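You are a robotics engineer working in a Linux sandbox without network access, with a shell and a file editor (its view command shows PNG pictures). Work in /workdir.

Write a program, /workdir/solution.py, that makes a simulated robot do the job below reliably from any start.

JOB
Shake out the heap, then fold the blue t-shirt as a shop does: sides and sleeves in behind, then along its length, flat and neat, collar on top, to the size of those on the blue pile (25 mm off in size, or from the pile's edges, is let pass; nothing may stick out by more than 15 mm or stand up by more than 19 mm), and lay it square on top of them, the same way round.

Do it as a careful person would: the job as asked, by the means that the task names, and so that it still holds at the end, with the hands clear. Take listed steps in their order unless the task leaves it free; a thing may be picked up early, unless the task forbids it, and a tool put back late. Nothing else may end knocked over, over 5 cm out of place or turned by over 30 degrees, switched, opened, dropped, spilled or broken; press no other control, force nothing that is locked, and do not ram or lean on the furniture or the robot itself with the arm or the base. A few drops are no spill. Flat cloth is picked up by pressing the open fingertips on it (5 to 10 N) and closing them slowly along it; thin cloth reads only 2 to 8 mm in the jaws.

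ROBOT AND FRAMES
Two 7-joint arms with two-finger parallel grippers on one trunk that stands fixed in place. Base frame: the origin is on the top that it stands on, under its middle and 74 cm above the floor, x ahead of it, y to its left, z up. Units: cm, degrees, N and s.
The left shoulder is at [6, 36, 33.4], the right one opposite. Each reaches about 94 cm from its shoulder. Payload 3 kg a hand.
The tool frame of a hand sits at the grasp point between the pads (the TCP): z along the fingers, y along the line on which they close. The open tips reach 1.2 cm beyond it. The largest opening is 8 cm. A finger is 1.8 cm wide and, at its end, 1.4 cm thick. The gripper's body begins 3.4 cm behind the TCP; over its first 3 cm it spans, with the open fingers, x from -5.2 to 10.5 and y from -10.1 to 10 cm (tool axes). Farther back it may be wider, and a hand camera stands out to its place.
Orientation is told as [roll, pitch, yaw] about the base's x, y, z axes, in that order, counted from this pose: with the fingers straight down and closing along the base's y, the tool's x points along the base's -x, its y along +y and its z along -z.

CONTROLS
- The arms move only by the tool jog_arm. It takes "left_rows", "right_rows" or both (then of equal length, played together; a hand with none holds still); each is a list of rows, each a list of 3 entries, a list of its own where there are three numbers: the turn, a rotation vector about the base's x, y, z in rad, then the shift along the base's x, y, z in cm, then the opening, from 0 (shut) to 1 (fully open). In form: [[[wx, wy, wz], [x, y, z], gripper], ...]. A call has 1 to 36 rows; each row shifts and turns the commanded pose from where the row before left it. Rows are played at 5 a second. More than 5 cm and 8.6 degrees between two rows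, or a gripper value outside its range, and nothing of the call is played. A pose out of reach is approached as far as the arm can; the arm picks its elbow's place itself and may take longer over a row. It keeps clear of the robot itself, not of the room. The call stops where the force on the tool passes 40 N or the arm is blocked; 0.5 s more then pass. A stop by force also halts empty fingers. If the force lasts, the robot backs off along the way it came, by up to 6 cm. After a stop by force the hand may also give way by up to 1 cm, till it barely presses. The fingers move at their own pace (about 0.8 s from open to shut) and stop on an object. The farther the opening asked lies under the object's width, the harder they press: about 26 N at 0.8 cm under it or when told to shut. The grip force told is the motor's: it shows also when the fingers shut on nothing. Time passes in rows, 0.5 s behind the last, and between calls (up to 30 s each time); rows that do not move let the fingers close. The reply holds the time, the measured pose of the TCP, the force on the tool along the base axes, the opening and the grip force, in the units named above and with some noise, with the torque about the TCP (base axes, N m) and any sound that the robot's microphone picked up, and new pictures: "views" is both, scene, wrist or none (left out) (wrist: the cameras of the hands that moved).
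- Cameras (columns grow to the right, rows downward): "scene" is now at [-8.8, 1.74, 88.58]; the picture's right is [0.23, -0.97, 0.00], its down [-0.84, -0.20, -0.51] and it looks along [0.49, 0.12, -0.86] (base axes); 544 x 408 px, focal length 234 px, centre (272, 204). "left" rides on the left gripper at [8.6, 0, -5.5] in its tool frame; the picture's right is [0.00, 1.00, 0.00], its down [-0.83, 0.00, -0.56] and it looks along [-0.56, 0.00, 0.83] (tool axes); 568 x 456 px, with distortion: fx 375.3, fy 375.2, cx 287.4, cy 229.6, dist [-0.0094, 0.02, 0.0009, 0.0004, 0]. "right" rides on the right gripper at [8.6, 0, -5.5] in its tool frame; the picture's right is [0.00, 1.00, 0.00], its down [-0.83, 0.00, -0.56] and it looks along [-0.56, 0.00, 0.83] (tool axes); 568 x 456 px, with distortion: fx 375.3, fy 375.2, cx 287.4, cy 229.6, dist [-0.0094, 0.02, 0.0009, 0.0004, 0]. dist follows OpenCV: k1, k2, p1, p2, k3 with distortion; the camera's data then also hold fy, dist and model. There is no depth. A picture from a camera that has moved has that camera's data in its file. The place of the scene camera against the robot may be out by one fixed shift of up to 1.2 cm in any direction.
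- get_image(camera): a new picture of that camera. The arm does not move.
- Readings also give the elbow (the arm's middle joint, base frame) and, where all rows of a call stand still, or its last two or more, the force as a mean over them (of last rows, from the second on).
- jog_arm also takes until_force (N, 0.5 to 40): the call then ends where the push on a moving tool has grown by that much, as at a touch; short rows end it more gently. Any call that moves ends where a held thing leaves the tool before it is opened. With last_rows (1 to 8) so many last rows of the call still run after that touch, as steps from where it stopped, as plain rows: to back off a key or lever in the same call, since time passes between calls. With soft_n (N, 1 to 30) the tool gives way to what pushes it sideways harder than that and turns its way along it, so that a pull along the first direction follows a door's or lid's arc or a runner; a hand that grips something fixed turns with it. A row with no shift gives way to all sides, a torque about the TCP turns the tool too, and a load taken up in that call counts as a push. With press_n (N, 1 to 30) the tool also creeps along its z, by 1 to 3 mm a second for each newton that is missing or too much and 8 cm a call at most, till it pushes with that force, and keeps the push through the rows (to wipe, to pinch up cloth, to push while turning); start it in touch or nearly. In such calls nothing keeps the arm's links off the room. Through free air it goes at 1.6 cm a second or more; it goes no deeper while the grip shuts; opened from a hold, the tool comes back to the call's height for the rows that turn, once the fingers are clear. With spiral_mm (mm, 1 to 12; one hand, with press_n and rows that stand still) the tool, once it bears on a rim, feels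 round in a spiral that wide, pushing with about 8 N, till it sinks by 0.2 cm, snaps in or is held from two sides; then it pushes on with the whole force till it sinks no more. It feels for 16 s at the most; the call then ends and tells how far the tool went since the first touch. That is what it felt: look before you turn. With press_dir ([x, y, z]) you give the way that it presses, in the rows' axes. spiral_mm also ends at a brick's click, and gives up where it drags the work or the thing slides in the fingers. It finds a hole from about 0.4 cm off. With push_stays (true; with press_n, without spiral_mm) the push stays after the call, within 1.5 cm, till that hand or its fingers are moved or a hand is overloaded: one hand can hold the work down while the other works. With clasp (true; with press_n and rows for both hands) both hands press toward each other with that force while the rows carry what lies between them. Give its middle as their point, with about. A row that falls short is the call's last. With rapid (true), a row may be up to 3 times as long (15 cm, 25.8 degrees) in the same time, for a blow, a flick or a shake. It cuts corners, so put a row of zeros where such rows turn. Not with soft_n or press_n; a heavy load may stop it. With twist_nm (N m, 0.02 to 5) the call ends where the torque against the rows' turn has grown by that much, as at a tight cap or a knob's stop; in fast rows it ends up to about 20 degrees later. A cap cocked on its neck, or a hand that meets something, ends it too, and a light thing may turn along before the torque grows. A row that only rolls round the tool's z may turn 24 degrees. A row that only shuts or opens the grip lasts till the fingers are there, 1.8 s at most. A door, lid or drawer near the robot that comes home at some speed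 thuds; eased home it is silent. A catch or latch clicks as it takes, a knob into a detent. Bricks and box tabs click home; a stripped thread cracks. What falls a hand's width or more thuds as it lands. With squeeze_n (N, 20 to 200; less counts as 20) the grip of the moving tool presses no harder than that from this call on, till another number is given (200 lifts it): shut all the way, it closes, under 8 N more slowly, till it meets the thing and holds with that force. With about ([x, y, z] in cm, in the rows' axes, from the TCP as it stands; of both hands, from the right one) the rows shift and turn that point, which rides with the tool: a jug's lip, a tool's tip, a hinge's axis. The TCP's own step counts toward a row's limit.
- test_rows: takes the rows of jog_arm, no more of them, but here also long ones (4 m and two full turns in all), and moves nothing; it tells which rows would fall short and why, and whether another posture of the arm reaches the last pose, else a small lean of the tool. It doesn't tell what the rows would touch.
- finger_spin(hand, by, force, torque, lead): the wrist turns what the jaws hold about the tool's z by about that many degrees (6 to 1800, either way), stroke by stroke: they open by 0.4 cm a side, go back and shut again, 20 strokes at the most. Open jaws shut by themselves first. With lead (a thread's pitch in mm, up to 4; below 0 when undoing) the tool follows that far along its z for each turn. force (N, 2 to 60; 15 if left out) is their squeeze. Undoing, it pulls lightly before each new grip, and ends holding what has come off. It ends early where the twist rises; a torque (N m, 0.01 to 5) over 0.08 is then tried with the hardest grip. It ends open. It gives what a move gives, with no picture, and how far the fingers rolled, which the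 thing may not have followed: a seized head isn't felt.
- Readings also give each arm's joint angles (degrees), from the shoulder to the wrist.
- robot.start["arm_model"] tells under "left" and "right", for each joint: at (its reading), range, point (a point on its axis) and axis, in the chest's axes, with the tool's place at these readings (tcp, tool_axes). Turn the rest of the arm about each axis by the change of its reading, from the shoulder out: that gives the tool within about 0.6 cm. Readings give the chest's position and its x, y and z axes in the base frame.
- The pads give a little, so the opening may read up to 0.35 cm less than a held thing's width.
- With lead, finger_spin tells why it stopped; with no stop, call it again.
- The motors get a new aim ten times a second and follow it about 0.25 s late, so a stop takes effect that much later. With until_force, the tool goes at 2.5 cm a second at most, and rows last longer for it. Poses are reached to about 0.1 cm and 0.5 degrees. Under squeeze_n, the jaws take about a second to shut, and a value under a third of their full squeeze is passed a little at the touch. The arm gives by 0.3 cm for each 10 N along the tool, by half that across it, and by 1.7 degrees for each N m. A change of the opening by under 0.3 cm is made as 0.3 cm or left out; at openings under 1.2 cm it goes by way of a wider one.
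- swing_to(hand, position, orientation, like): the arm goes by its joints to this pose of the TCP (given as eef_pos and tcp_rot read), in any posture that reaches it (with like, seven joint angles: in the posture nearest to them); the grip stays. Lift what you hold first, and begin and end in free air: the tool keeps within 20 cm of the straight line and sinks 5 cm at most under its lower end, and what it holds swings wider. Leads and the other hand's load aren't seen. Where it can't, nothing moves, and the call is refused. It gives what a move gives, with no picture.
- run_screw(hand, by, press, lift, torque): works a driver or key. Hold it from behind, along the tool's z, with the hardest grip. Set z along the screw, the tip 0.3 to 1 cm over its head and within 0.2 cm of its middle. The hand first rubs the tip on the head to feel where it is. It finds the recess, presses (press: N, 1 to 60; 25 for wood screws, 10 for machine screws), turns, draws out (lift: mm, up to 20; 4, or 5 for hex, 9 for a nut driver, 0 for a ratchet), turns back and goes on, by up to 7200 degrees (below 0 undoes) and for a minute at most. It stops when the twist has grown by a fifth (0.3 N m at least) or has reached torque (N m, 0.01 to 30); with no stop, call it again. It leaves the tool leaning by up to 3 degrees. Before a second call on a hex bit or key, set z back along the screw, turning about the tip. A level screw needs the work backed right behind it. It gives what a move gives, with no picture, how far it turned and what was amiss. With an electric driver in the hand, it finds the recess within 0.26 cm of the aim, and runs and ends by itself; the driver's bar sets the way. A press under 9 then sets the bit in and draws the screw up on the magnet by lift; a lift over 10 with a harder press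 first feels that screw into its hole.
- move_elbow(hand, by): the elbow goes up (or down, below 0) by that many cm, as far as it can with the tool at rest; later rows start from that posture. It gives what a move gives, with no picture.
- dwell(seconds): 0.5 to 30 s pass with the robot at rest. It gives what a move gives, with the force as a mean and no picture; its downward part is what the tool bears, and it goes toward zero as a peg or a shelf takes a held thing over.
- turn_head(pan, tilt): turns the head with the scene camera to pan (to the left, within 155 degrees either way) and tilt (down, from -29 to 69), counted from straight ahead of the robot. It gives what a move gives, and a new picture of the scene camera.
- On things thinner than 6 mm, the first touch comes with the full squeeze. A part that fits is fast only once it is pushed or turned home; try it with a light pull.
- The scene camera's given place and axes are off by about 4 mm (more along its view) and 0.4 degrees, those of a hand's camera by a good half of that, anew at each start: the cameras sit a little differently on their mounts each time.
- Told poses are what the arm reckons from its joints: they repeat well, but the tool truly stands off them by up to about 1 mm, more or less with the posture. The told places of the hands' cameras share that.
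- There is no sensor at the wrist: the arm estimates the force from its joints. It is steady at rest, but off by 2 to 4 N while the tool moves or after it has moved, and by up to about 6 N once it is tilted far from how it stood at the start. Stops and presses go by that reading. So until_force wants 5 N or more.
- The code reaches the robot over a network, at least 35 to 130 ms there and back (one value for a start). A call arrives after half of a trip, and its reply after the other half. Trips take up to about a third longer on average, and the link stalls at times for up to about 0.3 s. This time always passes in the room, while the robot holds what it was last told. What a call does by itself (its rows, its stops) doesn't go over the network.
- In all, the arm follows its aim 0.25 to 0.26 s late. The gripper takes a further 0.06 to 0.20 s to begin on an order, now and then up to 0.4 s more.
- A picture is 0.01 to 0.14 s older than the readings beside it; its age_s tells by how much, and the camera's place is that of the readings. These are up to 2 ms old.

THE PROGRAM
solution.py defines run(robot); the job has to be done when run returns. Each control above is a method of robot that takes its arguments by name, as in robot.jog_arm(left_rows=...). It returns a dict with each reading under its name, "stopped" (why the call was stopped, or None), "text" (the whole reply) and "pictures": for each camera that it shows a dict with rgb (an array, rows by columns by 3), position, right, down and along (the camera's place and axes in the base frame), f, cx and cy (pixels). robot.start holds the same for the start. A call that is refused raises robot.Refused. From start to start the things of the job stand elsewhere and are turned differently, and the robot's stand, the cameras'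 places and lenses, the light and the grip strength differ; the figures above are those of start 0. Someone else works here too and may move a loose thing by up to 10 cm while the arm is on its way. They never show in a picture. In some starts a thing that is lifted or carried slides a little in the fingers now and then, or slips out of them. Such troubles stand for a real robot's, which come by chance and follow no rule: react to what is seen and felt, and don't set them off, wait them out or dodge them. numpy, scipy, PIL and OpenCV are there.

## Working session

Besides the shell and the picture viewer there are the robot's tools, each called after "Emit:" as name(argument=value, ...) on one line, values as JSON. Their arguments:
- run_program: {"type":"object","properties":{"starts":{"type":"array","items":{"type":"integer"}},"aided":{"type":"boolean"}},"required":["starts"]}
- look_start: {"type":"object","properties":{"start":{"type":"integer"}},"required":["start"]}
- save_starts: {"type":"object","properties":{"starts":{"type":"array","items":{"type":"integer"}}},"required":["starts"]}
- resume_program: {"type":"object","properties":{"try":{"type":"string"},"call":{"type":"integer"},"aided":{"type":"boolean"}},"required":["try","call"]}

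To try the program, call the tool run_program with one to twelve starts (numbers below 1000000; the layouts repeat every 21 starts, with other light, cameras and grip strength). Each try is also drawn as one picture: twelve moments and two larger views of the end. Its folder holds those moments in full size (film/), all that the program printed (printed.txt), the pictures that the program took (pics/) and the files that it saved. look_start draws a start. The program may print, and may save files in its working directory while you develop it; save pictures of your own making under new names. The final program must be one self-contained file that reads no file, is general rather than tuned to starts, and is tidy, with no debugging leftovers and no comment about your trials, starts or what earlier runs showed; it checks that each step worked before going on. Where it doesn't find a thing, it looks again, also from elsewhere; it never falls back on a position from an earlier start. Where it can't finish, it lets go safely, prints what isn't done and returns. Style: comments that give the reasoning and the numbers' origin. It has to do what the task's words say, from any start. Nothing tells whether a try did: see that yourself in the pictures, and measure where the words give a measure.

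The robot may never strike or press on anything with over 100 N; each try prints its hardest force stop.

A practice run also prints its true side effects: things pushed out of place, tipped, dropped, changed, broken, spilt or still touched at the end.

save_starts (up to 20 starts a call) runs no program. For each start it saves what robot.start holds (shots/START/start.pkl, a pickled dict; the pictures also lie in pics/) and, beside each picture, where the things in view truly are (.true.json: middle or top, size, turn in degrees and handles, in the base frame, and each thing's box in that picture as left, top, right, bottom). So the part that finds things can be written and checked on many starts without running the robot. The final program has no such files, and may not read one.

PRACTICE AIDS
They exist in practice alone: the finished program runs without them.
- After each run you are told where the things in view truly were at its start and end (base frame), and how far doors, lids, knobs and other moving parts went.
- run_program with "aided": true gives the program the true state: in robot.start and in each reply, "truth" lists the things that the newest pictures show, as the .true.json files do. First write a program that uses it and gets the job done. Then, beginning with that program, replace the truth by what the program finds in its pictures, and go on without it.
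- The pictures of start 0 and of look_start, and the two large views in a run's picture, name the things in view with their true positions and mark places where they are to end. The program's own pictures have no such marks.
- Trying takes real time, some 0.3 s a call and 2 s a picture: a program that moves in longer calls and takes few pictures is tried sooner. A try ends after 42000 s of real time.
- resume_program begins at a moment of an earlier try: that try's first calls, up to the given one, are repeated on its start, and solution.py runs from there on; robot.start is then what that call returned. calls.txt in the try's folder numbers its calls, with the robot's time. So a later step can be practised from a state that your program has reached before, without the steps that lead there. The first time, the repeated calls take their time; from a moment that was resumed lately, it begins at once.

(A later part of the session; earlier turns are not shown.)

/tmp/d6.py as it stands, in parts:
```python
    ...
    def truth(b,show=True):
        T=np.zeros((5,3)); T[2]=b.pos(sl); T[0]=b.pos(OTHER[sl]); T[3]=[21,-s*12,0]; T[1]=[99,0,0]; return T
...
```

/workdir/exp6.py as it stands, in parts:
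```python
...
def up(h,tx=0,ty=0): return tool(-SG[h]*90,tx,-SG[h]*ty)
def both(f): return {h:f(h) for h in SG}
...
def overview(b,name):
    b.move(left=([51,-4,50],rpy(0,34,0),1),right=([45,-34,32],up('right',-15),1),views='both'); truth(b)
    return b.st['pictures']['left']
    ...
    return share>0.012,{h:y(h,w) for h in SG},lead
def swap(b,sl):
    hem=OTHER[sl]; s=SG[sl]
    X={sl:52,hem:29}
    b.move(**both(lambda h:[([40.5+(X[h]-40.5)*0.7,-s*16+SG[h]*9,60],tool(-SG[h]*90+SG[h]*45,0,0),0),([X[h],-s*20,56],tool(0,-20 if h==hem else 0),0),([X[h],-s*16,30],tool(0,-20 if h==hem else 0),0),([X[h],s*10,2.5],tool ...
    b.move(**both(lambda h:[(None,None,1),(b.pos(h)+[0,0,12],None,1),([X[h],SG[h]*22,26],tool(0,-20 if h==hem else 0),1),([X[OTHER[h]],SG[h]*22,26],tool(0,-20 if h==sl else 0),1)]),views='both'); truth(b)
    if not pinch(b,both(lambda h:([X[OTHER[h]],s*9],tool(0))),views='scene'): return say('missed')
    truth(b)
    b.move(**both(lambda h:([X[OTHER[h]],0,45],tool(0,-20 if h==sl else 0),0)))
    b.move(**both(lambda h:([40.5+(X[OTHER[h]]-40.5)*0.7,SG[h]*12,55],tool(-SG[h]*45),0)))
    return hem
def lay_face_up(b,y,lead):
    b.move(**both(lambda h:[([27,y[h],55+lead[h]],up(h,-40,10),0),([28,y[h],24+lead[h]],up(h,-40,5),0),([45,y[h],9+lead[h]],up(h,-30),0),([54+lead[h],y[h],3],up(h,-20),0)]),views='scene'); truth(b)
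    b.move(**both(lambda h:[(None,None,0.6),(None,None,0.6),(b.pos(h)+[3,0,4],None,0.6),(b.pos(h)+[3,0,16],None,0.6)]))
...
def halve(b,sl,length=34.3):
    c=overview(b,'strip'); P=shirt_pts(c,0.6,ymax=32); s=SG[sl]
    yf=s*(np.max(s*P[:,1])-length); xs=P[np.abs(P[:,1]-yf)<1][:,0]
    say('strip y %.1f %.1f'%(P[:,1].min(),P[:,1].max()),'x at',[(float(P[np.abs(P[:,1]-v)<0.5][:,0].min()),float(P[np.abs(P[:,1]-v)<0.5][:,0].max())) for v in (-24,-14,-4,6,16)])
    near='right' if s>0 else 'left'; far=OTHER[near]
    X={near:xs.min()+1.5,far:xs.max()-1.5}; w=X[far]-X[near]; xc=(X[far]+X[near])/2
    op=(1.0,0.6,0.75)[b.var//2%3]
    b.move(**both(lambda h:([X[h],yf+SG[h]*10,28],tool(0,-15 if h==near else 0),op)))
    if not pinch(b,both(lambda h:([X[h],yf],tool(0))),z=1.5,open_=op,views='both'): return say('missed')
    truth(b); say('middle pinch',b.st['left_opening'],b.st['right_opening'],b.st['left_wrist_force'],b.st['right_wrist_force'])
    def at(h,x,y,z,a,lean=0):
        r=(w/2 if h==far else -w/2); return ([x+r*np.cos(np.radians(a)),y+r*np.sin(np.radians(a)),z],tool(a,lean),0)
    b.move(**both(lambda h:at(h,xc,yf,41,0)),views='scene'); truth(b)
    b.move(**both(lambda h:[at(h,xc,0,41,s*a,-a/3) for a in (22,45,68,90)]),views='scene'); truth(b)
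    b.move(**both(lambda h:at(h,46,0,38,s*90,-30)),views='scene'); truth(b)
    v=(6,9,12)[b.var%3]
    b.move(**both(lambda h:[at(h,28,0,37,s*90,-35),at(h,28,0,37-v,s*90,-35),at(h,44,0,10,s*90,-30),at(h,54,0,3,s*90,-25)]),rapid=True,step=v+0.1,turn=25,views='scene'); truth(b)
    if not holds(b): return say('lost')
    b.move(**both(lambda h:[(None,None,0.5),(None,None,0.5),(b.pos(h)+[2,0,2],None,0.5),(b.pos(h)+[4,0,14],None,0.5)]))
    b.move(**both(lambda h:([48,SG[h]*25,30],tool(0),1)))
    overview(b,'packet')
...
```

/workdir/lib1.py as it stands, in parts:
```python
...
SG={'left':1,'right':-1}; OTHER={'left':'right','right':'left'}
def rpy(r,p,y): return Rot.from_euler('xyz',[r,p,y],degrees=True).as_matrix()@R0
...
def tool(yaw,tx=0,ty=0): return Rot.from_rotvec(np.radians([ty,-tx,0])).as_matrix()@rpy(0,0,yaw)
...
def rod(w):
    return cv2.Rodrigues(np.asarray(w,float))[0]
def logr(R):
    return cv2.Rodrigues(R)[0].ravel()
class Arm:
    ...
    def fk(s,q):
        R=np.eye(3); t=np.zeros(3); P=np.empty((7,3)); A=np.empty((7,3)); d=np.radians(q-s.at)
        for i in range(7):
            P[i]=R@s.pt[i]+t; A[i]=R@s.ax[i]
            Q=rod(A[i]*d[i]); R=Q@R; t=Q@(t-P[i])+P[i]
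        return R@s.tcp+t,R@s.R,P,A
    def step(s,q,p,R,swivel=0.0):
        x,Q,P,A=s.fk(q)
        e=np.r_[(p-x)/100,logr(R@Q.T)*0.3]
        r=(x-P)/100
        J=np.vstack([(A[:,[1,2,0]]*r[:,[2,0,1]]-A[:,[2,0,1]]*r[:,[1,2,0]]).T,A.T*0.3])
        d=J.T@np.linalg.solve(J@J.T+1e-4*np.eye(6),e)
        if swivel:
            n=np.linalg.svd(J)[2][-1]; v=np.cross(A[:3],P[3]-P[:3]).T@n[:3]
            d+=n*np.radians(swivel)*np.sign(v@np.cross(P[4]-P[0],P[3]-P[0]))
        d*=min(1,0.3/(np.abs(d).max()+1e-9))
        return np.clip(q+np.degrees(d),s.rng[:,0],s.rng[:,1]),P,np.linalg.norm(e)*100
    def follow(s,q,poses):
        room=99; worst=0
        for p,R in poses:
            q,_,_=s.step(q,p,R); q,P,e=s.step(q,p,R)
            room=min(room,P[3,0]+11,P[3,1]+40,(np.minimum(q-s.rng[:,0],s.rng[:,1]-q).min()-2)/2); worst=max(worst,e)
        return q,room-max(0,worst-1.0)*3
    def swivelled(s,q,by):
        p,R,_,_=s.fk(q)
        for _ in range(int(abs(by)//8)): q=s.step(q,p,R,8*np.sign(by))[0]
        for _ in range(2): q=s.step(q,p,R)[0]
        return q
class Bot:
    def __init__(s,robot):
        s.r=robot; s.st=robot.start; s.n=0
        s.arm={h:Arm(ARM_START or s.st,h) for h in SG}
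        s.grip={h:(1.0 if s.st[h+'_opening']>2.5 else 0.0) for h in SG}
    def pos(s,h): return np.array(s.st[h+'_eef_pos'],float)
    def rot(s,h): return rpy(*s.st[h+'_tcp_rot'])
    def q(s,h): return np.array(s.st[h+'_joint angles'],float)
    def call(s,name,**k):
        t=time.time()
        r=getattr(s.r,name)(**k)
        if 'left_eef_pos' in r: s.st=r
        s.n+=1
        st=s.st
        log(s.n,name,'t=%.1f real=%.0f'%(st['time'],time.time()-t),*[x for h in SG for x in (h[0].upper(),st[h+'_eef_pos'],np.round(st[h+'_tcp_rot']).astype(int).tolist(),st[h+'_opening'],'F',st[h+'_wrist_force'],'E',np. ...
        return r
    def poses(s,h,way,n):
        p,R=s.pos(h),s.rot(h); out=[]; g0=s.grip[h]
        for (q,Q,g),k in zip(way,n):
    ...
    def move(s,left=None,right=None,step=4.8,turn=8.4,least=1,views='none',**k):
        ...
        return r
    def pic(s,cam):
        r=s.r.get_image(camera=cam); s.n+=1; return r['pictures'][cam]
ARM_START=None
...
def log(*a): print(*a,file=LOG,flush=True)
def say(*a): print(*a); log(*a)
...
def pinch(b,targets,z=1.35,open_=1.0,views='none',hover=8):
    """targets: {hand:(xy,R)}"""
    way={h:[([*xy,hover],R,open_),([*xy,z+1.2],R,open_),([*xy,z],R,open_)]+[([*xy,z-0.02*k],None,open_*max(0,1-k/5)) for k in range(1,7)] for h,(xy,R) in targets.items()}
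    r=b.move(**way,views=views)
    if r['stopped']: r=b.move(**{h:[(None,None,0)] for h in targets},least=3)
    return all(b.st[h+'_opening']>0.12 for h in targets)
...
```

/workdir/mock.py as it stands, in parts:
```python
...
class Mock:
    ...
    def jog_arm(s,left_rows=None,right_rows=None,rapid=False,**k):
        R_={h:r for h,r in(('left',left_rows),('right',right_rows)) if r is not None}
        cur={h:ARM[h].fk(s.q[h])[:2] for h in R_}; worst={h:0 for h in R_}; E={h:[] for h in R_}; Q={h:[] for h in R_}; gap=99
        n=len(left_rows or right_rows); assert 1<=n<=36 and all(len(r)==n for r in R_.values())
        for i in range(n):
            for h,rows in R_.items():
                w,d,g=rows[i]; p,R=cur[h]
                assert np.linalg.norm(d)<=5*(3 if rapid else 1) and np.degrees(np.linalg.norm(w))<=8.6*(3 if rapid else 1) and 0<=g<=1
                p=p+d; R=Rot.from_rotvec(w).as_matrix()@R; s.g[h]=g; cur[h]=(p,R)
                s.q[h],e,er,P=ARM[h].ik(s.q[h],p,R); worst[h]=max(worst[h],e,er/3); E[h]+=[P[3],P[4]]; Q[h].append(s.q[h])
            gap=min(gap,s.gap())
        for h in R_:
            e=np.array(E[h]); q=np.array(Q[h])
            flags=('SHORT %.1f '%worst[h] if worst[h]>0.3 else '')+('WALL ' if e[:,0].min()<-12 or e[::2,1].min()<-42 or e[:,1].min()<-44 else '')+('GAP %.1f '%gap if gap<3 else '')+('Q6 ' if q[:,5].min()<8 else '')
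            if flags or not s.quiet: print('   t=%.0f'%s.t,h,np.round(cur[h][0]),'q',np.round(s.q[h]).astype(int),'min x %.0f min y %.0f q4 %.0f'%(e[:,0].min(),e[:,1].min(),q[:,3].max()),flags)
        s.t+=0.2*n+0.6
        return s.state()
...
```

```bash
cd /workdir && sed -i "s/q\[:,5\].min()<8/q[:,5].min()<-10/" mock.py && python3 - <<'E'
s=open('exp6.py').read()
s=s.replace("b.move(left=([51,-4,50],rpy(0,34,0),1),right=([45,-34,32],up('right',-15),1),views='both')","b.move(left=([42,4,46],tool(0,-22,-9),1),right=([48,-35,26],up('right',-10),1),views='both')")
a=s.index('def swap'); e=s.index('def lay_face_up')
s=s[:a]+'''def swap(b,sl):
    hem=OTHER[sl]; s=SG[sl]
    X={sl:53,hem:28}; V={53:-22,28:8}
    b.move(**both(lambda h:[([42+(X[h]-40.5)*0.7,-s*8+SG[h]*11,58],tool(-SG[h]*45,-10),0),([X[h],-s*13,48],tool(0,V[X[h]]*0.5-8),0),([X[h],-s*13,22],tool(0,V[X[h]]),0),([X[h],s*8,2.5],tool(0,V[X[h]]),0)]),views='scene'); truth(b)
    X2=both(lambda h:X[OTHER[h]])
    b.move(**both(lambda h:[(None,None,1),(b.pos(h)+[0,0,12],None,1),([X[h]*0.8+9,s*4+SG[h]*17,24],tool(0,-10),1),([X2[h]*0.8+9,s*4+SG[h]*17,24],tool(0,-10),1)]),views='both'); truth(b)
    if not pinch(b,both(lambda h:([X2[h],s*7],tool(0,V[X2[h]]))),views='scene'): return say('missed')
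    truth(b)
    b.move(**both(lambda h:[([X2[h],0,30],tool(0,V[X2[h]]),0),([42+(X2[h]-40.5)*0.7,SG[h]*12,52],tool(-SG[h]*45,-10),0)]))
    return hem
'''+s[e:]
s=s.replace("b.move(**both(lambda h:([X[h],yf+SG[h]*10,28],tool(0,-15 if h==near else 0),op)))","V={near:5,far:-20}\n    b.move(**both(lambda h:([X[h]*0.8+9,yf+SG[h]*12,24],tool(0,V[h]-5),op)))")
s=s.replace("pinch(b,both(lambda h:([X[h],yf],tool(0))),z=1.5","pinch(b,both(lambda h:([X[h],yf],tool(0,V[h]))),z=1.6")
s=s.replace("at(h,xc,yf,41,0))","at(h,xc+3,yf*0.5,41,0,V[h]*0.7-6))").replace("at(h,xc,0,41,s*a,-a/3)","at(h,xc+3,0,41,s*a,(V[h]*0.7-6)*(1-a/90)-a/3)")
open('exp6.py','w').write(s)
E
python3 /tmp/d6.py | grep -E "t=|===|^t "; grep -A2 posture /tmp/log.txt | cut -c1-200 | head -70
```

```text
=== var 0 0
t 21.700000000000003
t 39.5
   t=87 left [57. -4. 41.] q [ 68  42 -60  60  43 113  21] min x 19 min y -5 q4 86 GAP 2.2 
   t=87 right [33. -4. 41.] q [  9 -29  33 131  18  77  35] min x -4 min y -33 q4 160 GAP 2.2 
t 103.39999999999998
=== var 1 1
t 27.6
t 44.400000000000006
   t=56 left [28. -8.  3.] q [-46 -57 121 132  77  39  18] min x -20 min y -5 q4 167 WALL GAP 1.9 
   t=56 right [53. -8.  3.] q [ 27  99   1   6  15 152  38] min x 7 min y -44 q4 91 SHORT 26.6 WALL GAP 1.9 
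   t=62 left [51. 13. 24.] q [-83 -16 106 125  22  62  10] min x -10 min y -5 q4 154 GAP -1.3 
   t=62 right [ 31. -21.  24.] q [ 25  99   7   6  86 179 111] min x 33 min y -34 q4 6 SHORT 32.0 GAP -1.3 
   t=68 left [53. -7.  1.] q [-112  -60  142   85   50   72   13] min x 13 min y -5 q4 123 GAP -5.6 
   t=68 right [28. -7.  1.] q [  6  99 -10   6  73 162  93] min x 32 min y -35 q4 6 SHORT 37.2 GAP -5.6 
   t=73 left [51. 12. 52.] q [-91   5 120  92   1  99 -15] min x 13 min y -5 q4 95 GAP -6.8 
   t=73 right [ 33. -12.  52.] q [ 51  99  19   6 100 179 115] min x 23 min y -34 q4 6 SHORT 36.8 GAP -6.8 
   t=79 right [ 44. -35.  60.] q [-164  -90   99    6  116   99   41] min x -60 min y -71 q4 6 SHORT 132.2 WALL 
   t=92 left [ 62. -14.   3.] q [-139  -88  164   17   26   91  -54] min x 9 min y -11 q4 106 SHORT 1.6 GAP -0.2 
   t=92 right [ 54. -35.   3.] q [-164  -99   90    6   88   99    4] min x 35 min y -35 q4 6 SHORT 50.0 GAP -0.2 
   t=100 left [ 65. -13.  19.] q [-142  -75  164   17   21  102  -53] min x 32 min y -8 q4 17 SHORT 3.8 GAP -0.2 
   t=100 right [ 79. -22.  16.] q [-164  -77  154   18   21  104    3] min x 38 min y -35 q4 25 SHORT 1.3 GAP -0.2 
   t=105 left [42.  4. 46.] q [-164  -99  164    6   97  153  109] min x 35 min y -1 q4 6 SHORT 29.5 
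   t=105 right [ 48. -35.  26.] q [-164  -99  154    6   76  173   -9] min x 36 min y -31 q4 6 SHORT 30.9 
   t=109 left [45. 25. 25.] q [-164  -77   88    6  135   63    7] min x 36 min y 12 q4 24 SHORT 52.2 
   t=109 right [ 45. -33.  25.] q [-164  -99  117    6   92  140   24] min x 36 min y -35 q4 6 SHORT 36.6 
   t=116 left [45. 25.  1.] q [-164  -99   91    6   89   93  119] min x 38 min y 20 q4 6 SHORT 59.6 
   t=116 right [ 45. -33.   1.] q [-164  -96   89    6   80  108   66] min x 38 min y -35 q4 6 SHORT 49.4 
   t=122 left [54. 25. 54.] q [-164  -83   97    6   96   86  119] min x 38 min y 20 q4 6 SHORT 53.9 
   t=122 right [ 54. -33.  54.] q [-164  -60  108    6  125  136  -37] min x 36 min y -36 q4 6 SHORT 44.5 
   t=130 left [26. 25. 27.] q [-164  -99   97    6   94  110  119] min x 38 min y 20 q4 6 SHORT 54.5 
   t=130 right [ 26. -33.  27.] q [-164  -99  104    6  114  103   57] min x 37 min y -35 q4 6 SHORT 57.8 
   t=136 left [56. 25.  3.] q [-164  -99   97    6   90  104  119] min x 38 min y 21 q4 6 SHORT 54.8 
   t=136 right [ 55. -33.   3.] q [-164  -98   89    6   94   98  -10] min x 38 min y -35 q4 6 SHORT 47.9 
   t=142 left [78. 19. 13.] q [-152  -82  111   29   69  110  110] min x 37 min y 19 q4 29 SHORT 1.7 
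   t=142 right [ 81. -19.  16.] q [-160  -99   28   29  154  120  -13] min x 37 min y -35 q4 29 SHORT 2.4 
   t=145 right [ 48. -35.  26.] q [-164  -85   92    6  120   90    3] min x 37 min y -36 q4 6 SHORT 44.6 
   t=150 right [ 33. -20.  24.] q [-164  -99  110    6   93  120  119] min x 37 min y -35 q4 6 SHORT 40.8 
   t=154 right [30. -8.  1.] q [-164  -98   90    6   82  106  119] min x 38 min y -35 q4 6 SHORT 47.5 
   t=160 right [33. -4. 41.] q [-164  -94   97    6   99  105  119] min x 38 min y -35 q4 6 SHORT 55.7 
   t=165 right [ 45. -12.  41.] q [-164  -86  105    6  129  124   -2] min x 38 min y -35 q4 6 SHORT 51.7 
   t=172 right [ 46. -12.  38.] q [-164  -74   97    6  143  121  -18] min x 38 min y -35 q4 6 SHORT 25.4 
   t=176 right [ 54. -12.   3.] q [-164  -99  106    6   90  110  -16] min x 37 min y -35 q4 6 SHORT 39.8 
   t=178 right [ 74. -16.  14.] q [-154  -79  126   29   64  115  -23] min x 37 min y -35 q4 29 SHORT 1.6 
t 185.90000000000003
=== var 0 1
t 21.700000000000003
t 39.5
   t=51 left [53.  8.  2.] q [ 24  99  -1   6  20 152  41] min x 10 min y -11 q4 88 SHORT 26.3 
   t=51 right [28.  8.  3.] q [-56 -46 131 133  65  28  23] min x -18 min y -39 q4 168 WALL 
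   t=56 left [31. 21. 24.] q [ 25  99   7   6  86 179 110] min x 33 min y 6 q4 6 SHORT 32.0 GAP 0.3 
   t=56 right [ 51. -13.  24.] q [-37  10  64 126  -5  59  30] min x -7 min y -36 q4 155 GAP 0.3 
   t=62 left [28.  7.  1.] q [  6  99 -10   6  73 162  93] min x 32 min y 4 q4 6 SHORT 37.1 GAP -5.7 
   t=62 right [53.  7.  1.] q [  6  62  41  87 -26  62  52] min x 20 min y -37 q4 124 GAP -5.7 
   t=67 left [33. 12. 52.] q [ 51  99  20   6 100 179 116] min x 23 min y -19 q4 6 SHORT 36.7 GAP -7.1 
   t=67 right [ 51. -12.  52.] q [-52  -9  72  92  12 100 -25] min x 11 min y -35 q4 96 GAP -7.1 
   t=72 left [44. 27. 60.] q [-164  -84   97    6  119   87   33] min x -63 min y -30 q4 6 SHORT 131.3 WALL 
   t=76 left [84.  7. 25.] q [-164  -84   97    6  119   87   33] min x 39 min y 20 q4 6 SHORT 0.8 
   t=81 left [84.  7. 25.] q [-164  -84   97    6  119   87   33] min x 39 min y 20 q4 6 SHORT 0.8 
   t=84 left [54. 27.  3.] q [-153  -32  163  123   18   48  -93] min x -23 min y -2 q4 156 SHORT 63.2 WALL Q6 
   t=126 left [30. -1.  1.] q [-71 -36 141 141  65  19  13] min x -7 min y 1 q4 156 GAP 0.7 
   t=126 right [54. -1.  1.] q [-98 -70 119  96  69  80  -3] min x 14 min y -10 q4 108 GAP 0.7 
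   t=129 left [33. -0. 41.] q [ -8 -31  51 125  26  79  32] min x -5 min y 2 q4 148 GAP -1.5 
   t=129 right [57. -0. 41.] q [-104  -47  102   68   50  116   11] min x 16 min y -14 q4 97 GAP -1.5 
   t=131 left [45. 12. 41.] q [ -1  -1  26 106  13 102 -65] min x -4 min y 6 q4 127 GAP 0.4 
   t=131 right [ 45. -12.  41.] q [-81 -57  72 101  48 128  77] min x 10 min y -14 q4 101 GAP 0.4 
t 145.80000000000004
   posture left room -12.5 -> -1.1 by 32
6 move_elbow t=9.9 real=0 L [32.2, 16.8, 1.4] [0, 0, -30] 0.4 F [0.0, 0.0, 0.0] E [21, 27, 61] R [47.0, -32.9, 35.9] [0, 0, 90] 8.0 F [0.0, 0.0, 0.0] E [0, -39, 65] 
7 jog_arm t=12.5 real=0 L [42.0, -11.0, 77.0] [28, -64, -107] 0.4 F [0.0, 0.0, 0.0] E [6, 36, 66] R [47.0, -33.0, 36.0] [0, 0, 90] 8.0 F [0.0, 0.0, 0.0] E [0, -39, 65] 
--
   posture right room -16.8 -> -0.4 by 32
33 swing_to t=82.2 real=0 L [52.0, 4.4, 24.0] [0, 25, 0] 8.0 F [0.0, 0.0, 0.0] E [16, 15, 56] R [33.0, -19.6, 24.0] [0, 0, 0] 8.0 F [0.0, 0.0, 0.0] E [-6, -38, 64] 
34 jog_arm t=85.6 real=0 L [53.8, -7.5, 1.5] [0, 20, 0] 0.4 F [0.0, 0.0, 0.0] E [21, 8, 42] R [30.0, -7.5, 1.5] [0, -5, 0] 0.4 F [0.0, 0.0, 0.0] E [23, -26, 59] 
--
   posture right room -0.2 -> 1.5 by -16
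35 move_elbow t=86.6 real=0 L [53.8, -7.5, 1.5] [0, 20, 0] 0.4 F [0.0, 0.0, 0.0] E [21, 8, 42] R [30.0, -7.5, 1.5] [0, -5, 0] 0.4 F [0.0, 0.0, 0.0] E [23, -26, 59] 
36 jog_arm t=89.0 real=0 L [56.7, -3.8, 41.0] [0, 20, 0] 0.4 F [0.0, 0.0, 0.0] E [22, 16, 54] R [33.0, -3.8, 41.0] [0, 2, 0] 0.4 F [0.0, 0.0, 0.0] E [-4, -33, 64] 
--
   posture right room -4.7 -> 4.4 by -48
9 swing_to t=20.6 real=0 L [47.0, 33.1, 36.0] [0, 0, -90] 8.0 F [0.0, 0.0, 0.0] E [0, 39, 65] R [42.0, 11.0, 77.0] [-28, -63, 107] 0.4 F [0.0, 0.0, 0.0] E [4, -33, 66] 
10 jog_arm t=24.0 real=0 L [44.0, 20.0, 30.0] [0, 10, -90] 8.0 F [0.0, 0.0, 0.0] E [3, 36, 66] R [44.0, -36.0, 42.0] [0, -10, 90] 0.4 F [0.0, 0.0, 0.0] E [-4, -35, 65] 
--
   posture left room -8.9 -> -8.9 by 0
   posture right room -98.0 -> -10.3 by 48
23 swing_to t=55.7 real=0 L [44.0, 27.0, 60.0] [0, -20, -90] 0.4 F [0.0, 0.0, 0.0] E [-1, 36, 65] R [44.0, -21.5, 68.0] [0, -20, 90] 0.4 F [0.0, 0.0, 0.0] E [6, -46, 64] 
24 jog_arm t=61.3 real=0 L [28.0, -8.0, 2.5] [0, -8, 0] 0.4 F [0.0, 0.0, 0.0] E [-9, 10, 47] R [49.4, -8.6, 6.0] [-61, 66, -44] 0.4 F [0.0, 0.0, 0.0] E [33, -22, 20] 
--
   posture left room -0.5 -> 4.4 by -32
25 move_elbow t=62.3 real=0 L [28.0, -8.0, 2.5] [0, -8, 0] 0.4 F [0.0, 0.0, 0.0] E [-9, 10, 47] R [49.4, -8.6, 6.0] [-61, 66, -44] 0.4 F [0.0, 0.0, 0.0] E [33, -22, 20] 
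   posture right room -158.8 -> -158.8 by 0
26 jog_arm t=66.5 real=0 L [51.4, 13.0, 24.0] [0, 10, 0] 8.0 F [0.0, 0.0, 0.0] E [12, 24, 63] R [46.6, -6.5, 24.1] [-131, 67, -104] 8.0 F [0.0, 0.0, 0.0] E [33, -22, 20] 
   q left [-83, -16, 106, 125, 22, 62, 10] pred err [-51, -25, 47, -1, 25, 3, -19]
--
   posture right room -193.9 -> -177.1 by 16
27 swing_to t=68.0 real=0 L [51.4, 13.0, 24.0] [0, 10, 0] 8.0 F [0.0, 0.0, 0.0] E [12, 24, 63] R [46.6, -6.5, 24.3] [-131, 67, -104] 8.0 F [0.0, 0.0, 0.0] E [32, -21, 21] 
28 jog_arm t=73.2 real=0 L [53.0, -7.0, 1.2] [0, 22, 0] 0.4 F [0.0, 0.0, 0.0] E [22, 9, 43] R [55.7, -17.9, 16.3] [-102, 57, -111] 0.4 F [0.0, 0.0, 0.0] E [36, -34, 20] 
--
   posture right room -183.8 -> -183.8 by 0
29 jog_arm t=77.8 real=0 L [50.8, 12.0, 52.0] [-7, 7, -45] 0.4 F [0.0, 0.0, 0.0] E [13, 35, 65] R [31.1, 8.3, 28.1] [164, 74, -145] 0.4 F [0.0, 0.0, 0.0] E [23, -11, 21] 
   q left [-91, 5, 120, 92, 1, 99, -15] pred err [0, 0, 0, 0, 0, 0, 0]
--
   posture right room -314.6 -> -286.6 by 48
30 swing_to t=79.3 real=0 L [50.8, 12.0, 52.0] [-7, 7, -45] 0.4 F [0.0, 0.0, 0.0] E [13, 35, 65] R [31.1, 8.4, 29.3] [163, 75, -146] 0.4 F [0.0, 0.0, 0.0] E [21, -9, 23] 
31 jog_arm t=83.1 real=0 L [44.0, 7.0, 68.0] [0, -20, -90] 0.4 F [0.0, 0.0, 0.0] E [13, 43, 65] R [77.9, -7.1, 14.7] [23, 29, -22] 0.4 F [0.0, 0.0, 0.0] E [39, -35, 32] 
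--
   posture right room -328.9 -> -240.4 by 48
36 swing_to t=91.8 real=0 L [44.0, -14.4, 68.0] [0, -20, -90] 0.4 F [0.0, 0.0, 0.0] E [17, 19, 59] R [77.6, -6.3, 14.7] [23, 29, -21] 0.4 F [0.0, 0.0, 0.0] E [38, -33, 29] 
37 jog_arm t=98.8 real=0 L [62.3, -12.8, 3.2] [-18, 1, -90] 0.4 F [0.0, 0.0, 0.0] E [32, 17, 27] R [76.5, -21.6, 0.5] [-5, 18, 5] 0.4 F [0.0, 0.0, 0.0] E [38, -35, 29] 
--
   posture left room -7.1 -> -2.3 by 32
38 move_elbow t=99.8 real=0 L [62.3, -12.8, 3.2] [-18, 1, -90] 0.4 F [0.0, 0.0, 0.0] E [32, 17, 27] R [76.5, -21.6, 0.5] [-5, 18, 5] 0.4 F [0.0, 0.0, 0.0] E [38, -35, 29] 
   posture right room -3.5 -> -3.5 by 0
39 jog_arm t=101.8 real=0 L [66.0, -9.0, 19.2] [-14, 4, -87] 4.8 F [0.0, 0.0, 0.0] E [33, 18, 34] R [78.4, -22.0, 16.5] [-5, 17, 5] 4.8 F [0.0, 0.0, 0.0] E [38, -30, 33] 
   q left [-142, -75, 164, 17, 21, 102, -53] pred err [-3, 3, 15, 1, -20, -2, 2]
--
   posture left room -158.1 -> -155.1 by 32
40 swing_to t=103.3 real=0 L [66.0, -9.0, 19.2] [-14, 4, -87] 4.8 F [0.0, 0.0, 0.0] E [33, 18, 35] R [78.4, -22.0, 16.5] [-5, 17, 5] 4.8 F [0.0, 0.0, 0.0] E [38, -30, 33] 
   posture right room -169.2 -> -164.3 by 16
41 swing_to t=104.8 real=0 L [66.0, -9.0, 19.2] [-14, 4, -87] 4.8 F [0.0, 0.0, 0.0] E [33, 18, 35] R [78.2, -20.9, 16.5] [-5, 17, 6] 4.8 F [0.0, 0.0, 0.0] E [38, -30, 33] 
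42 jog_arm t=107.6 real=0 L [54.5, 5.0, 19.6] [106, 56, 116] 8.0 F [0.0, 0.0, 0.0] E [35, 30, 21] R [51.0, -15.0, 16.5] [101, 32, 104] 8.0 F [0.0, 0.0, 0.0] E [36, -31, 21] 
--
   posture left room -171.9 -> -166.3 by 48
43 swing_to t=109.1 real=0 L [54.7, 4.9, 20.6] [105, 56, 115] 8.0 F [0.0, 0.0, 0.0] E [37, 33, 23] R [51.0, -15.0, 16.5] [101, 32, 104] 8.0 F [0.0, 0.0, 0.0] E [36, -31, 21] 
   posture right room -171.8 -> -171.8 by 0
44 jog_arm t=113.5 real=0 L [90.4, 7.7, 43.4] [-56, -25, 17] 8.0 F [0.0, 0.0, 0.0] E [38, 35, 41] R [58.8, -13.6, 5.2] [12, 66, 5] 8.0 F [0.0, 0.0, 0.0] E [37, -35, 25] 
   q left [-164, -77, 88, 6, 135, 63, 7] pred err [0, 7, -7, 0, 10, -52, 0]
--
   posture left room -420.4 -> -265.3 by -48
45 swing_to t=115.0 real=0 L [90.2, 7.0, 43.3] [-56, -25, 17] 8.0 F [0.0, 0.0, 0.0] E [38, 34, 37] R [58.8, -13.6, 5.2] [12, 66, 5] 8.0 F [0.0, 0.0, 0.0] E [37, -35, 25] 
   posture right room -191.6 -> -169.7 by 48
46 move_elbow t=116.0 real=0 L [90.2, 7.0, 43.3] [-56, -25, 17] 8.0 F [0.0, 0.0, 0.0] E [38, 34, 37] R [58.8, -13.6, 5.2] [12, 66, 5] 8.0 F [0.0, 0.0, 0.0] E [37, -35, 25] 
47 jog_arm t=121.2 real=0 L [78.6, 20.1, 0.2] [10, -6, 108] 0.4 F [0.0, 0.0, 0.0] E [38, 35, 28] R [75.4, -25.0, 4.4] [-26, -1, -57] 0.4 F [0.0, 0.0, 0.0] E [39, -35, 30] 
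--
   posture left room -299.7 -> -299.7 by 0
   posture right room -250.2 -> -203.1 by 48
48 move_elbow t=122.2 real=0 L [78.6, 20.1, 0.2] [10, -6, 108] 0.4 F [0.0, 0.0, 0.0] E [38, 35, 28] R [75.4, -25.0, 4.4] [-26, -1, -57] 0.4 F [0.0, 0.0, 0.0] E [39, -35, 30] 
```

```bash
cd /workdir && python3 - <<'E'
s=open('lib1.py').read()
a=s.index('    def step(s,q,p,R,swivel=0.0):'); e=s.index('    def pic(s,cam):')
new='''    def step(s,q,p,R,swivel=0.0):
        x,Q,P,A=s.fk(q)
        e=np.r_[(p-x)/100,logr(R@Q.T)*0.3]; n=np.linalg.norm(e)
        r=(x-P)/100
        J=np.vstack([(A[:,[1,2,0]]*r[:,[2,0,1]]-A[:,[2,0,1]]*r[:,[1,2,0]]).T,A.T*0.3])
        d=J.T@np.linalg.solve(J@J.T+(1e-4+0.5*n*n)*np.eye(6),e)
        if swivel:
            k=np.linalg.svd(J)[2][-1]; v=np.cross(A[:3],P[3]-P[:3]).T@k[:3]
            d+=k*np.radians(swivel)*np.sign(v@np.cross(P[4]-P[0],P[3]-P[0]))
        d*=min(1,0.3/(np.abs(d).max()+1e-9))
        return np.clip(q+np.degrees(d),s.rng[:,0],s.rng[:,1]),P,n*100
    def room(s,q,P):
        return min(P[3,0]+12,P[3,1]+43,np.hypot(*P[3,:2])-18,(np.minimum(q-s.rng[:,0],s.rng[:,1]-q).min()-2)/2,(60-abs(s.swivel(P)))/5)
    def swivel(s,P):
        u=P[4]-P[0]; u/=np.linalg.norm(u); side=np.cross([0,0,1],u); side/=np.linalg.norm(side); e=P[3]-P[0]
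        return np.degrees(np.arctan2(e@side,e@np.cross(u,side)))
    def follow(s,q,poses):
        room=99; worst=0
        for p,R in poses:
            for _ in range(3): q,P,e=s.step(q,p,R)
            room=min(room,s.room(q,P)); worst=max(worst,e)
        return q,room-max(0,worst-1.0)*3
    def swivelled(s,q,by):
        p,R,_,_=s.fk(q)
        for _ in range(int(abs(by)//8)): q=s.step(q,p,R,8*np.sign(by))[0]
        for _ in range(3): q=s.step(q,p,R)[0]
        return q
    def upright(s,q):
        """the elbow-up posture with the tool where it is"""
        p,R,P,_=s.fk(q); d=P[4]-P[0]; D=np.linalg.norm(d)
        rise=np.degrees(np.arcsin(d[2]/D)+np.arccos(np.clip((32.7**2+D*D-39.3**2)/(2*32.7*D),-1,1)))
        best=None
        for q7 in (q[6],q[6]+60,q[6]-60):
            k=np.array([-SG[s.h]*np.degrees(np.arctan2(d[1],d[0])),90-rise-14.6,0,q[3],0,60,q7]); k=np.clip(k,s.rng[:,0],s.rng[:,1])
            for _ in range(25): k,_,e=s.step(k,p,R)
            if e<0.05: return k
        return q
    def eased(s,p,R):
        """R, leant along the line from the shoulder by the least that keeps the arm neither folded up nor stretched out"""
        S=s.pt[1]; out=np.r_[(p-S)[:2],0]; out/=np.linalg.norm(out); axis=np.cross(out,[0,0,1])
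        t=np.radians(np.arange(-70,71,2.0))[:,None]; z=R[:,2]
        z=z*np.cos(t)+np.cross(axis,z)*np.sin(t)+axis*(axis@z)*(1-np.cos(t))
        n=np.cross(axis,z); n/=np.linalg.norm(n,axis=1)[:,None]
        d=p-21*z-8.8*n-S; D=np.linalg.norm(d,axis=1)
        rise=np.arcsin(d[:,2]/D)+np.arccos(np.clip((32.7**2+D*D-39.3**2)/(2*32.7*D),-1,1))
        E=S[:2]+32.7*np.cos(rise)[:,None]*d[:,:2]/np.linalg.norm(d[:,:2],axis=1)[:,None]
        lack=np.maximum.reduce([D-67,27-D,-8-E[:,0],-41-E[:,1],0*D])
        return rod(axis*t[np.argmin(lack+0.5*np.abs(t[:,0])),0])@R
class Bot:
    def __init__(s,robot):
        s.r=robot; s.st=robot.start; s.n=0
        s.arm={h:Arm(ARM_START or s.st,h) for h in SG}
        s.grip={h:(1.0 if s.st[h+'_opening']>2.5 else 0.0) for h in SG}
    def pos(s,h): return np.array(s.st[h+'_eef_pos'],float)
    def rot(s,h): return rpy(*s.st[h+'_tcp_rot'])
    def q(s,h): return np.array(s.st[h+'_joint angles'],float)
    def call(s,name,**k):
        t=time.time()
        r=getattr(s.r,name)(**k)
        if 'left_eef_pos' in r: s.st=r
        s.n+=1
        st=s.st
        log(s.n,name,'t=%.1f real=%.0f'%(st['time'],time.time()-t),*[x for h in SG for x in (h[0].upper(),st[h+'_eef_pos'],np.round(st[h+'_tcp_rot']).astype(int).tolist(),st[h+'_opening'],'F',st[h+'_wrist_force'],'E',np.round(st[h+'_elbow']).astype(int).tolist())],r.get('stopped') or '')
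        return r
    def posture(s,h,poses):
        a=s.arm[h]; q=s.q(h); path=[(p,R) for p,R,_ in poses]
        end,room=a.follow(q,path)
        free=s.grip[h]>0 and s.pos(h)[2]>12
        wound=free and (abs(q[2])>45 or abs(a.swivel(a.fk(q)[2]))>30)
        if room>0 and not wound: return end
        best=(min(room,2)-wound,q,end); top=a.upright(q)
        for by in (0,16,-16,32,-32):
            q2=a.swivelled(top,by)
            if not free and np.linalg.norm(a.fk((q+q2)/2)[0]-s.pos(h))>(2.5 if s.pos(h)[2]>12 else 0.5): continue
            e2,r2=a.follow(q2,path)
            if min(r2,2)>best[0]+0.5: best=(min(r2,2),q2,e2)
            if best[0]>=2: break
        log('   posture',h,'room %.1f -> %.1f'%(room,best[0]),'wound' if wound else '',np.round(q).astype(int),np.round(best[1]).astype(int))
        try:
            if best[1] is not q: s.call('swing_to',hand=h,position=s.pos(h).tolist(),orientation=s.st[h+'_tcp_rot'],like=best[1].tolist())
        except s.r.Refused as e: log('   refused',e)
        return best[2]
    def move(s,left=None,right=None,step=4.8,turn=8.4,least=1,views='none',ease=True,**k):
        big=3 if k.get('rapid') else 1
        ways={h:(w if isinstance(w,list) else [w]) for h,w in(('left',left),('right',right)) if w is not None}
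        poses={h:[] for h in ways}; now={h:(s.pos(h),s.rot(h),s.grip[h]) for h in ways}
        for i in range(len(next(iter(ways.values())))):
            goal={h:tuple(o if v is None else v for v,o in zip(w[i],now[h])) for h,w in ways.items()}
            goal={h:(np.array(p,float),s.arm[h].eased(np.array(p,float),R) if ease and ways[h][i][1] is not None else R,g) for h,(p,R,g) in goal.items()}
            w={h:logr(goal[h][1]@now[h][1].T) for h in ways}
            n=max(least,*[int(np.ceil(max(np.linalg.norm(goal[h][0]-now[h][0])/step,np.degrees(np.linalg.norm(w[h]))/turn)-1e-6)) for h in ways])
            for h in ways:
                for j in range(1,n+1):
                    p=now[h][0]+(goal[h][0]-now[h][0])*j/n; R=rod(w[h]*j/n)@now[h][1]
                    poses[h].append((p,s.arm[h].eased(p,R) if ease and j<n else R,goal[h][2]))
            now=goal
        ends={h:s.posture(h,poses[h]) for h in ways}
        rows={}
        for h,ps in poses.items():
            p,R=s.pos(h),s.rot(h); rows[h]=[]
            for q,Q,g in ps:
                w=logr(Q@R.T); d=q-p
                w*=min(1,0.149*big/(np.linalg.norm(w)+1e-9)); d*=min(1,4.99*big/(np.linalg.norm(d)+1e-9))
                rows[h].append([w.tolist(),d.tolist(),float(g)]); p,R=p+d,rod(w)@R; s.grip[h]=g
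        N=len(rows[h])
        for a in range(0,N,36):
            r=s.call('jog_arm',views=views if a+36>=N else 'none',**{h+'_rows':v[a:a+36] for h,v in rows.items()},**k)
            if r['stopped']: break
        for h in ways: log('   q',h,np.round(s.q(h)).astype(int).tolist(),'pred err',np.round(s.q(h)-ends[h]).astype(int).tolist())
        return r
'''
s=s[:a]+new+s[e:]
s=s.replace("r=b.move(**way,views=views)\n    if r['stopped']: r=b.move(**{h:[(None,None,0)] for h in targets},least=3)","r=b.move(**way,views=views,ease=False)\n    if r['stopped']: r=b.move(**{h:[(None,None,0)] for h in targets},least=3,ease=False)")
open('lib2.py','w').write(s)
E
sed -i 's/lib1.py/lib2.py/' /tmp/d6.py; time python3 /tmp/d6.py | grep -E "t=|===|^t "; grep posture /tmp/log.txt | cut -c1-200 | head -70
```

```text
=== var 0 0
t 20.700000000000003
t 38.5
t 104.59999999999998
=== var 1 1
t 27.6
t 44.400000000000006
   t=68 right [28. -7.  1.] q [ 56  22 -13 152 -75   1 119] min x -0 min y -43 q4 169 WALL 
   t=73 right [ 33. -12.  52.] q [ 50 -29  -9 118   2  98  -2] min x 1 min y -43 q4 161 WALL 
   t=80 right [ 44. -35.  60.] q [ 21 -30 -21 108  10  99 -86] min x -4 min y -43 q4 126 WALL 
   t=84 right [ 44. -35.  60.] q [ 21 -30 -21 108  10  99 -86] min x -4 min y -43 q4 126 WALL 
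   t=86 right [ 54. -35.   3.] q [ 21  32 -19 124  15  47 -99] min x -5 min y -43 q4 157 WALL 
t 139.30000000000004
=== var 0 1
t 20.700000000000003
t 38.5
t 131.40000000000003
   posture left room 5.0 -> 2.0 wound [ 87 -11 -49 107  13  91  38] [ 35  -7  -2 107  19  94  32]
   posture right room -2.1 -> 2.0  [ -1 -36  34 162  23  58  13] [ 30 -31   1 162   1  54  31]
   posture left room -15.6 -> 0.9  [ 62   2 -38 108  13  98 113] [  3   1  23 108  12  98 114]
   posture right room -1.7 -> 2.0  [ 49 -14  -1  96  41  42 -59] [ 31 -14  13  95  47  45 -62]
   posture right room -0.1 -> 2.0  [ 62  31   6 133 -11  16  60] [ 53  32  13 133 -24  18  69]
   posture left room -5.1 -> 0.5  [  3 -28   0 109  20  97 -85] [ 34 -31 -21 110   9  94 -74]
   posture right room -4.2 -> -1.0  [ 30 -34  -2 164   4  59  26] [ 39 -34 -11 164  -2  59  31]
   posture right room -0.8 -> 0.2  [ 56  22 -13 152 -75   1 119] [ 47  22  -5 151 -79   4 119]
   posture right room -10.1 -> 1.0  [ 50 -29  -9 118   2  98  -2] [ 16 -30  16 118  13 100 -14]
   posture right room -0.8 -> 2.0  [  17   22   -7  153   29    5 -108] [  9  22  -2 154  11   4 -94]
   posture left room -0.3 -> 0.6  [ -1   2  26 108  12  98 115] [  3   2  23 108  12  98 115]
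   posture right room -5.7 -> 1.4  [ -3 -27  -5 107  18 101 -94] [ 22 -30 -21 108  10  99 -85]
   posture right room -0.8 -> -0.8  [ 23  35  36 133 -66  28 114] [ 23  35  36 133 -66  28 114]
   posture left room -3.1 -> 2.0  [ 83 -36 -32 118 -10  99  12] [ 41 -29  -2 118   5  98  -6]
   posture left room 7.5 -> 2.0 wound [ 67 -28 -51 150 -28  52 -53] [ 16 -18   0 152   0  47 -74]
   posture right room -3.0 -> 2.0  [ -34  -37   38  156   16   96 -104] [  5 -30   0 157   3  93 -86]
   posture right room -1.0 -> 0.9  [ 20   1   5 108  12  98 114] [  3   1  23 108  12  98 114]
real	0m5.858s
user	0m5.960s
sys	0m0.060s
```

```bash
cd /workdir && sed -i 's/tool(0,-22,-9)/tool(-8,-22,-9)/' exp6.py && cat lib2.py exp6.py > solution.py && python3 /tmp/d6.py | grep -E "t=|===|^t "
```

```text
=== var 0 0
t 20.700000000000003
t 38.5
t 103.99999999999999
=== var 1 1
t 27.6
t 44.400000000000006
   t=68 right [28. -7.  1.] q [ 56  22 -13 152 -75   1 119] min x -0 min y -43 q4 169 WALL 
   t=73 right [ 33. -12.  52.] q [ 50 -29  -9 118   2  98  -2] min x 1 min y -43 q4 161 WALL 
   t=80 right [ 44. -35.  60.] q [ 21 -30 -21 108  10  99 -86] min x -4 min y -43 q4 126 WALL 
   t=84 right [ 44. -35.  60.] q [ 21 -30 -21 108  10  99 -86] min x -4 min y -43 q4 126 WALL 
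   t=86 right [ 54. -35.   3.] q [ 21  32 -19 124  15  47 -99] min x -5 min y -43 q4 157 WALL 
t 138.90000000000003
=== var 0 1
t 20.700000000000003
t 38.5
t 130.8
```

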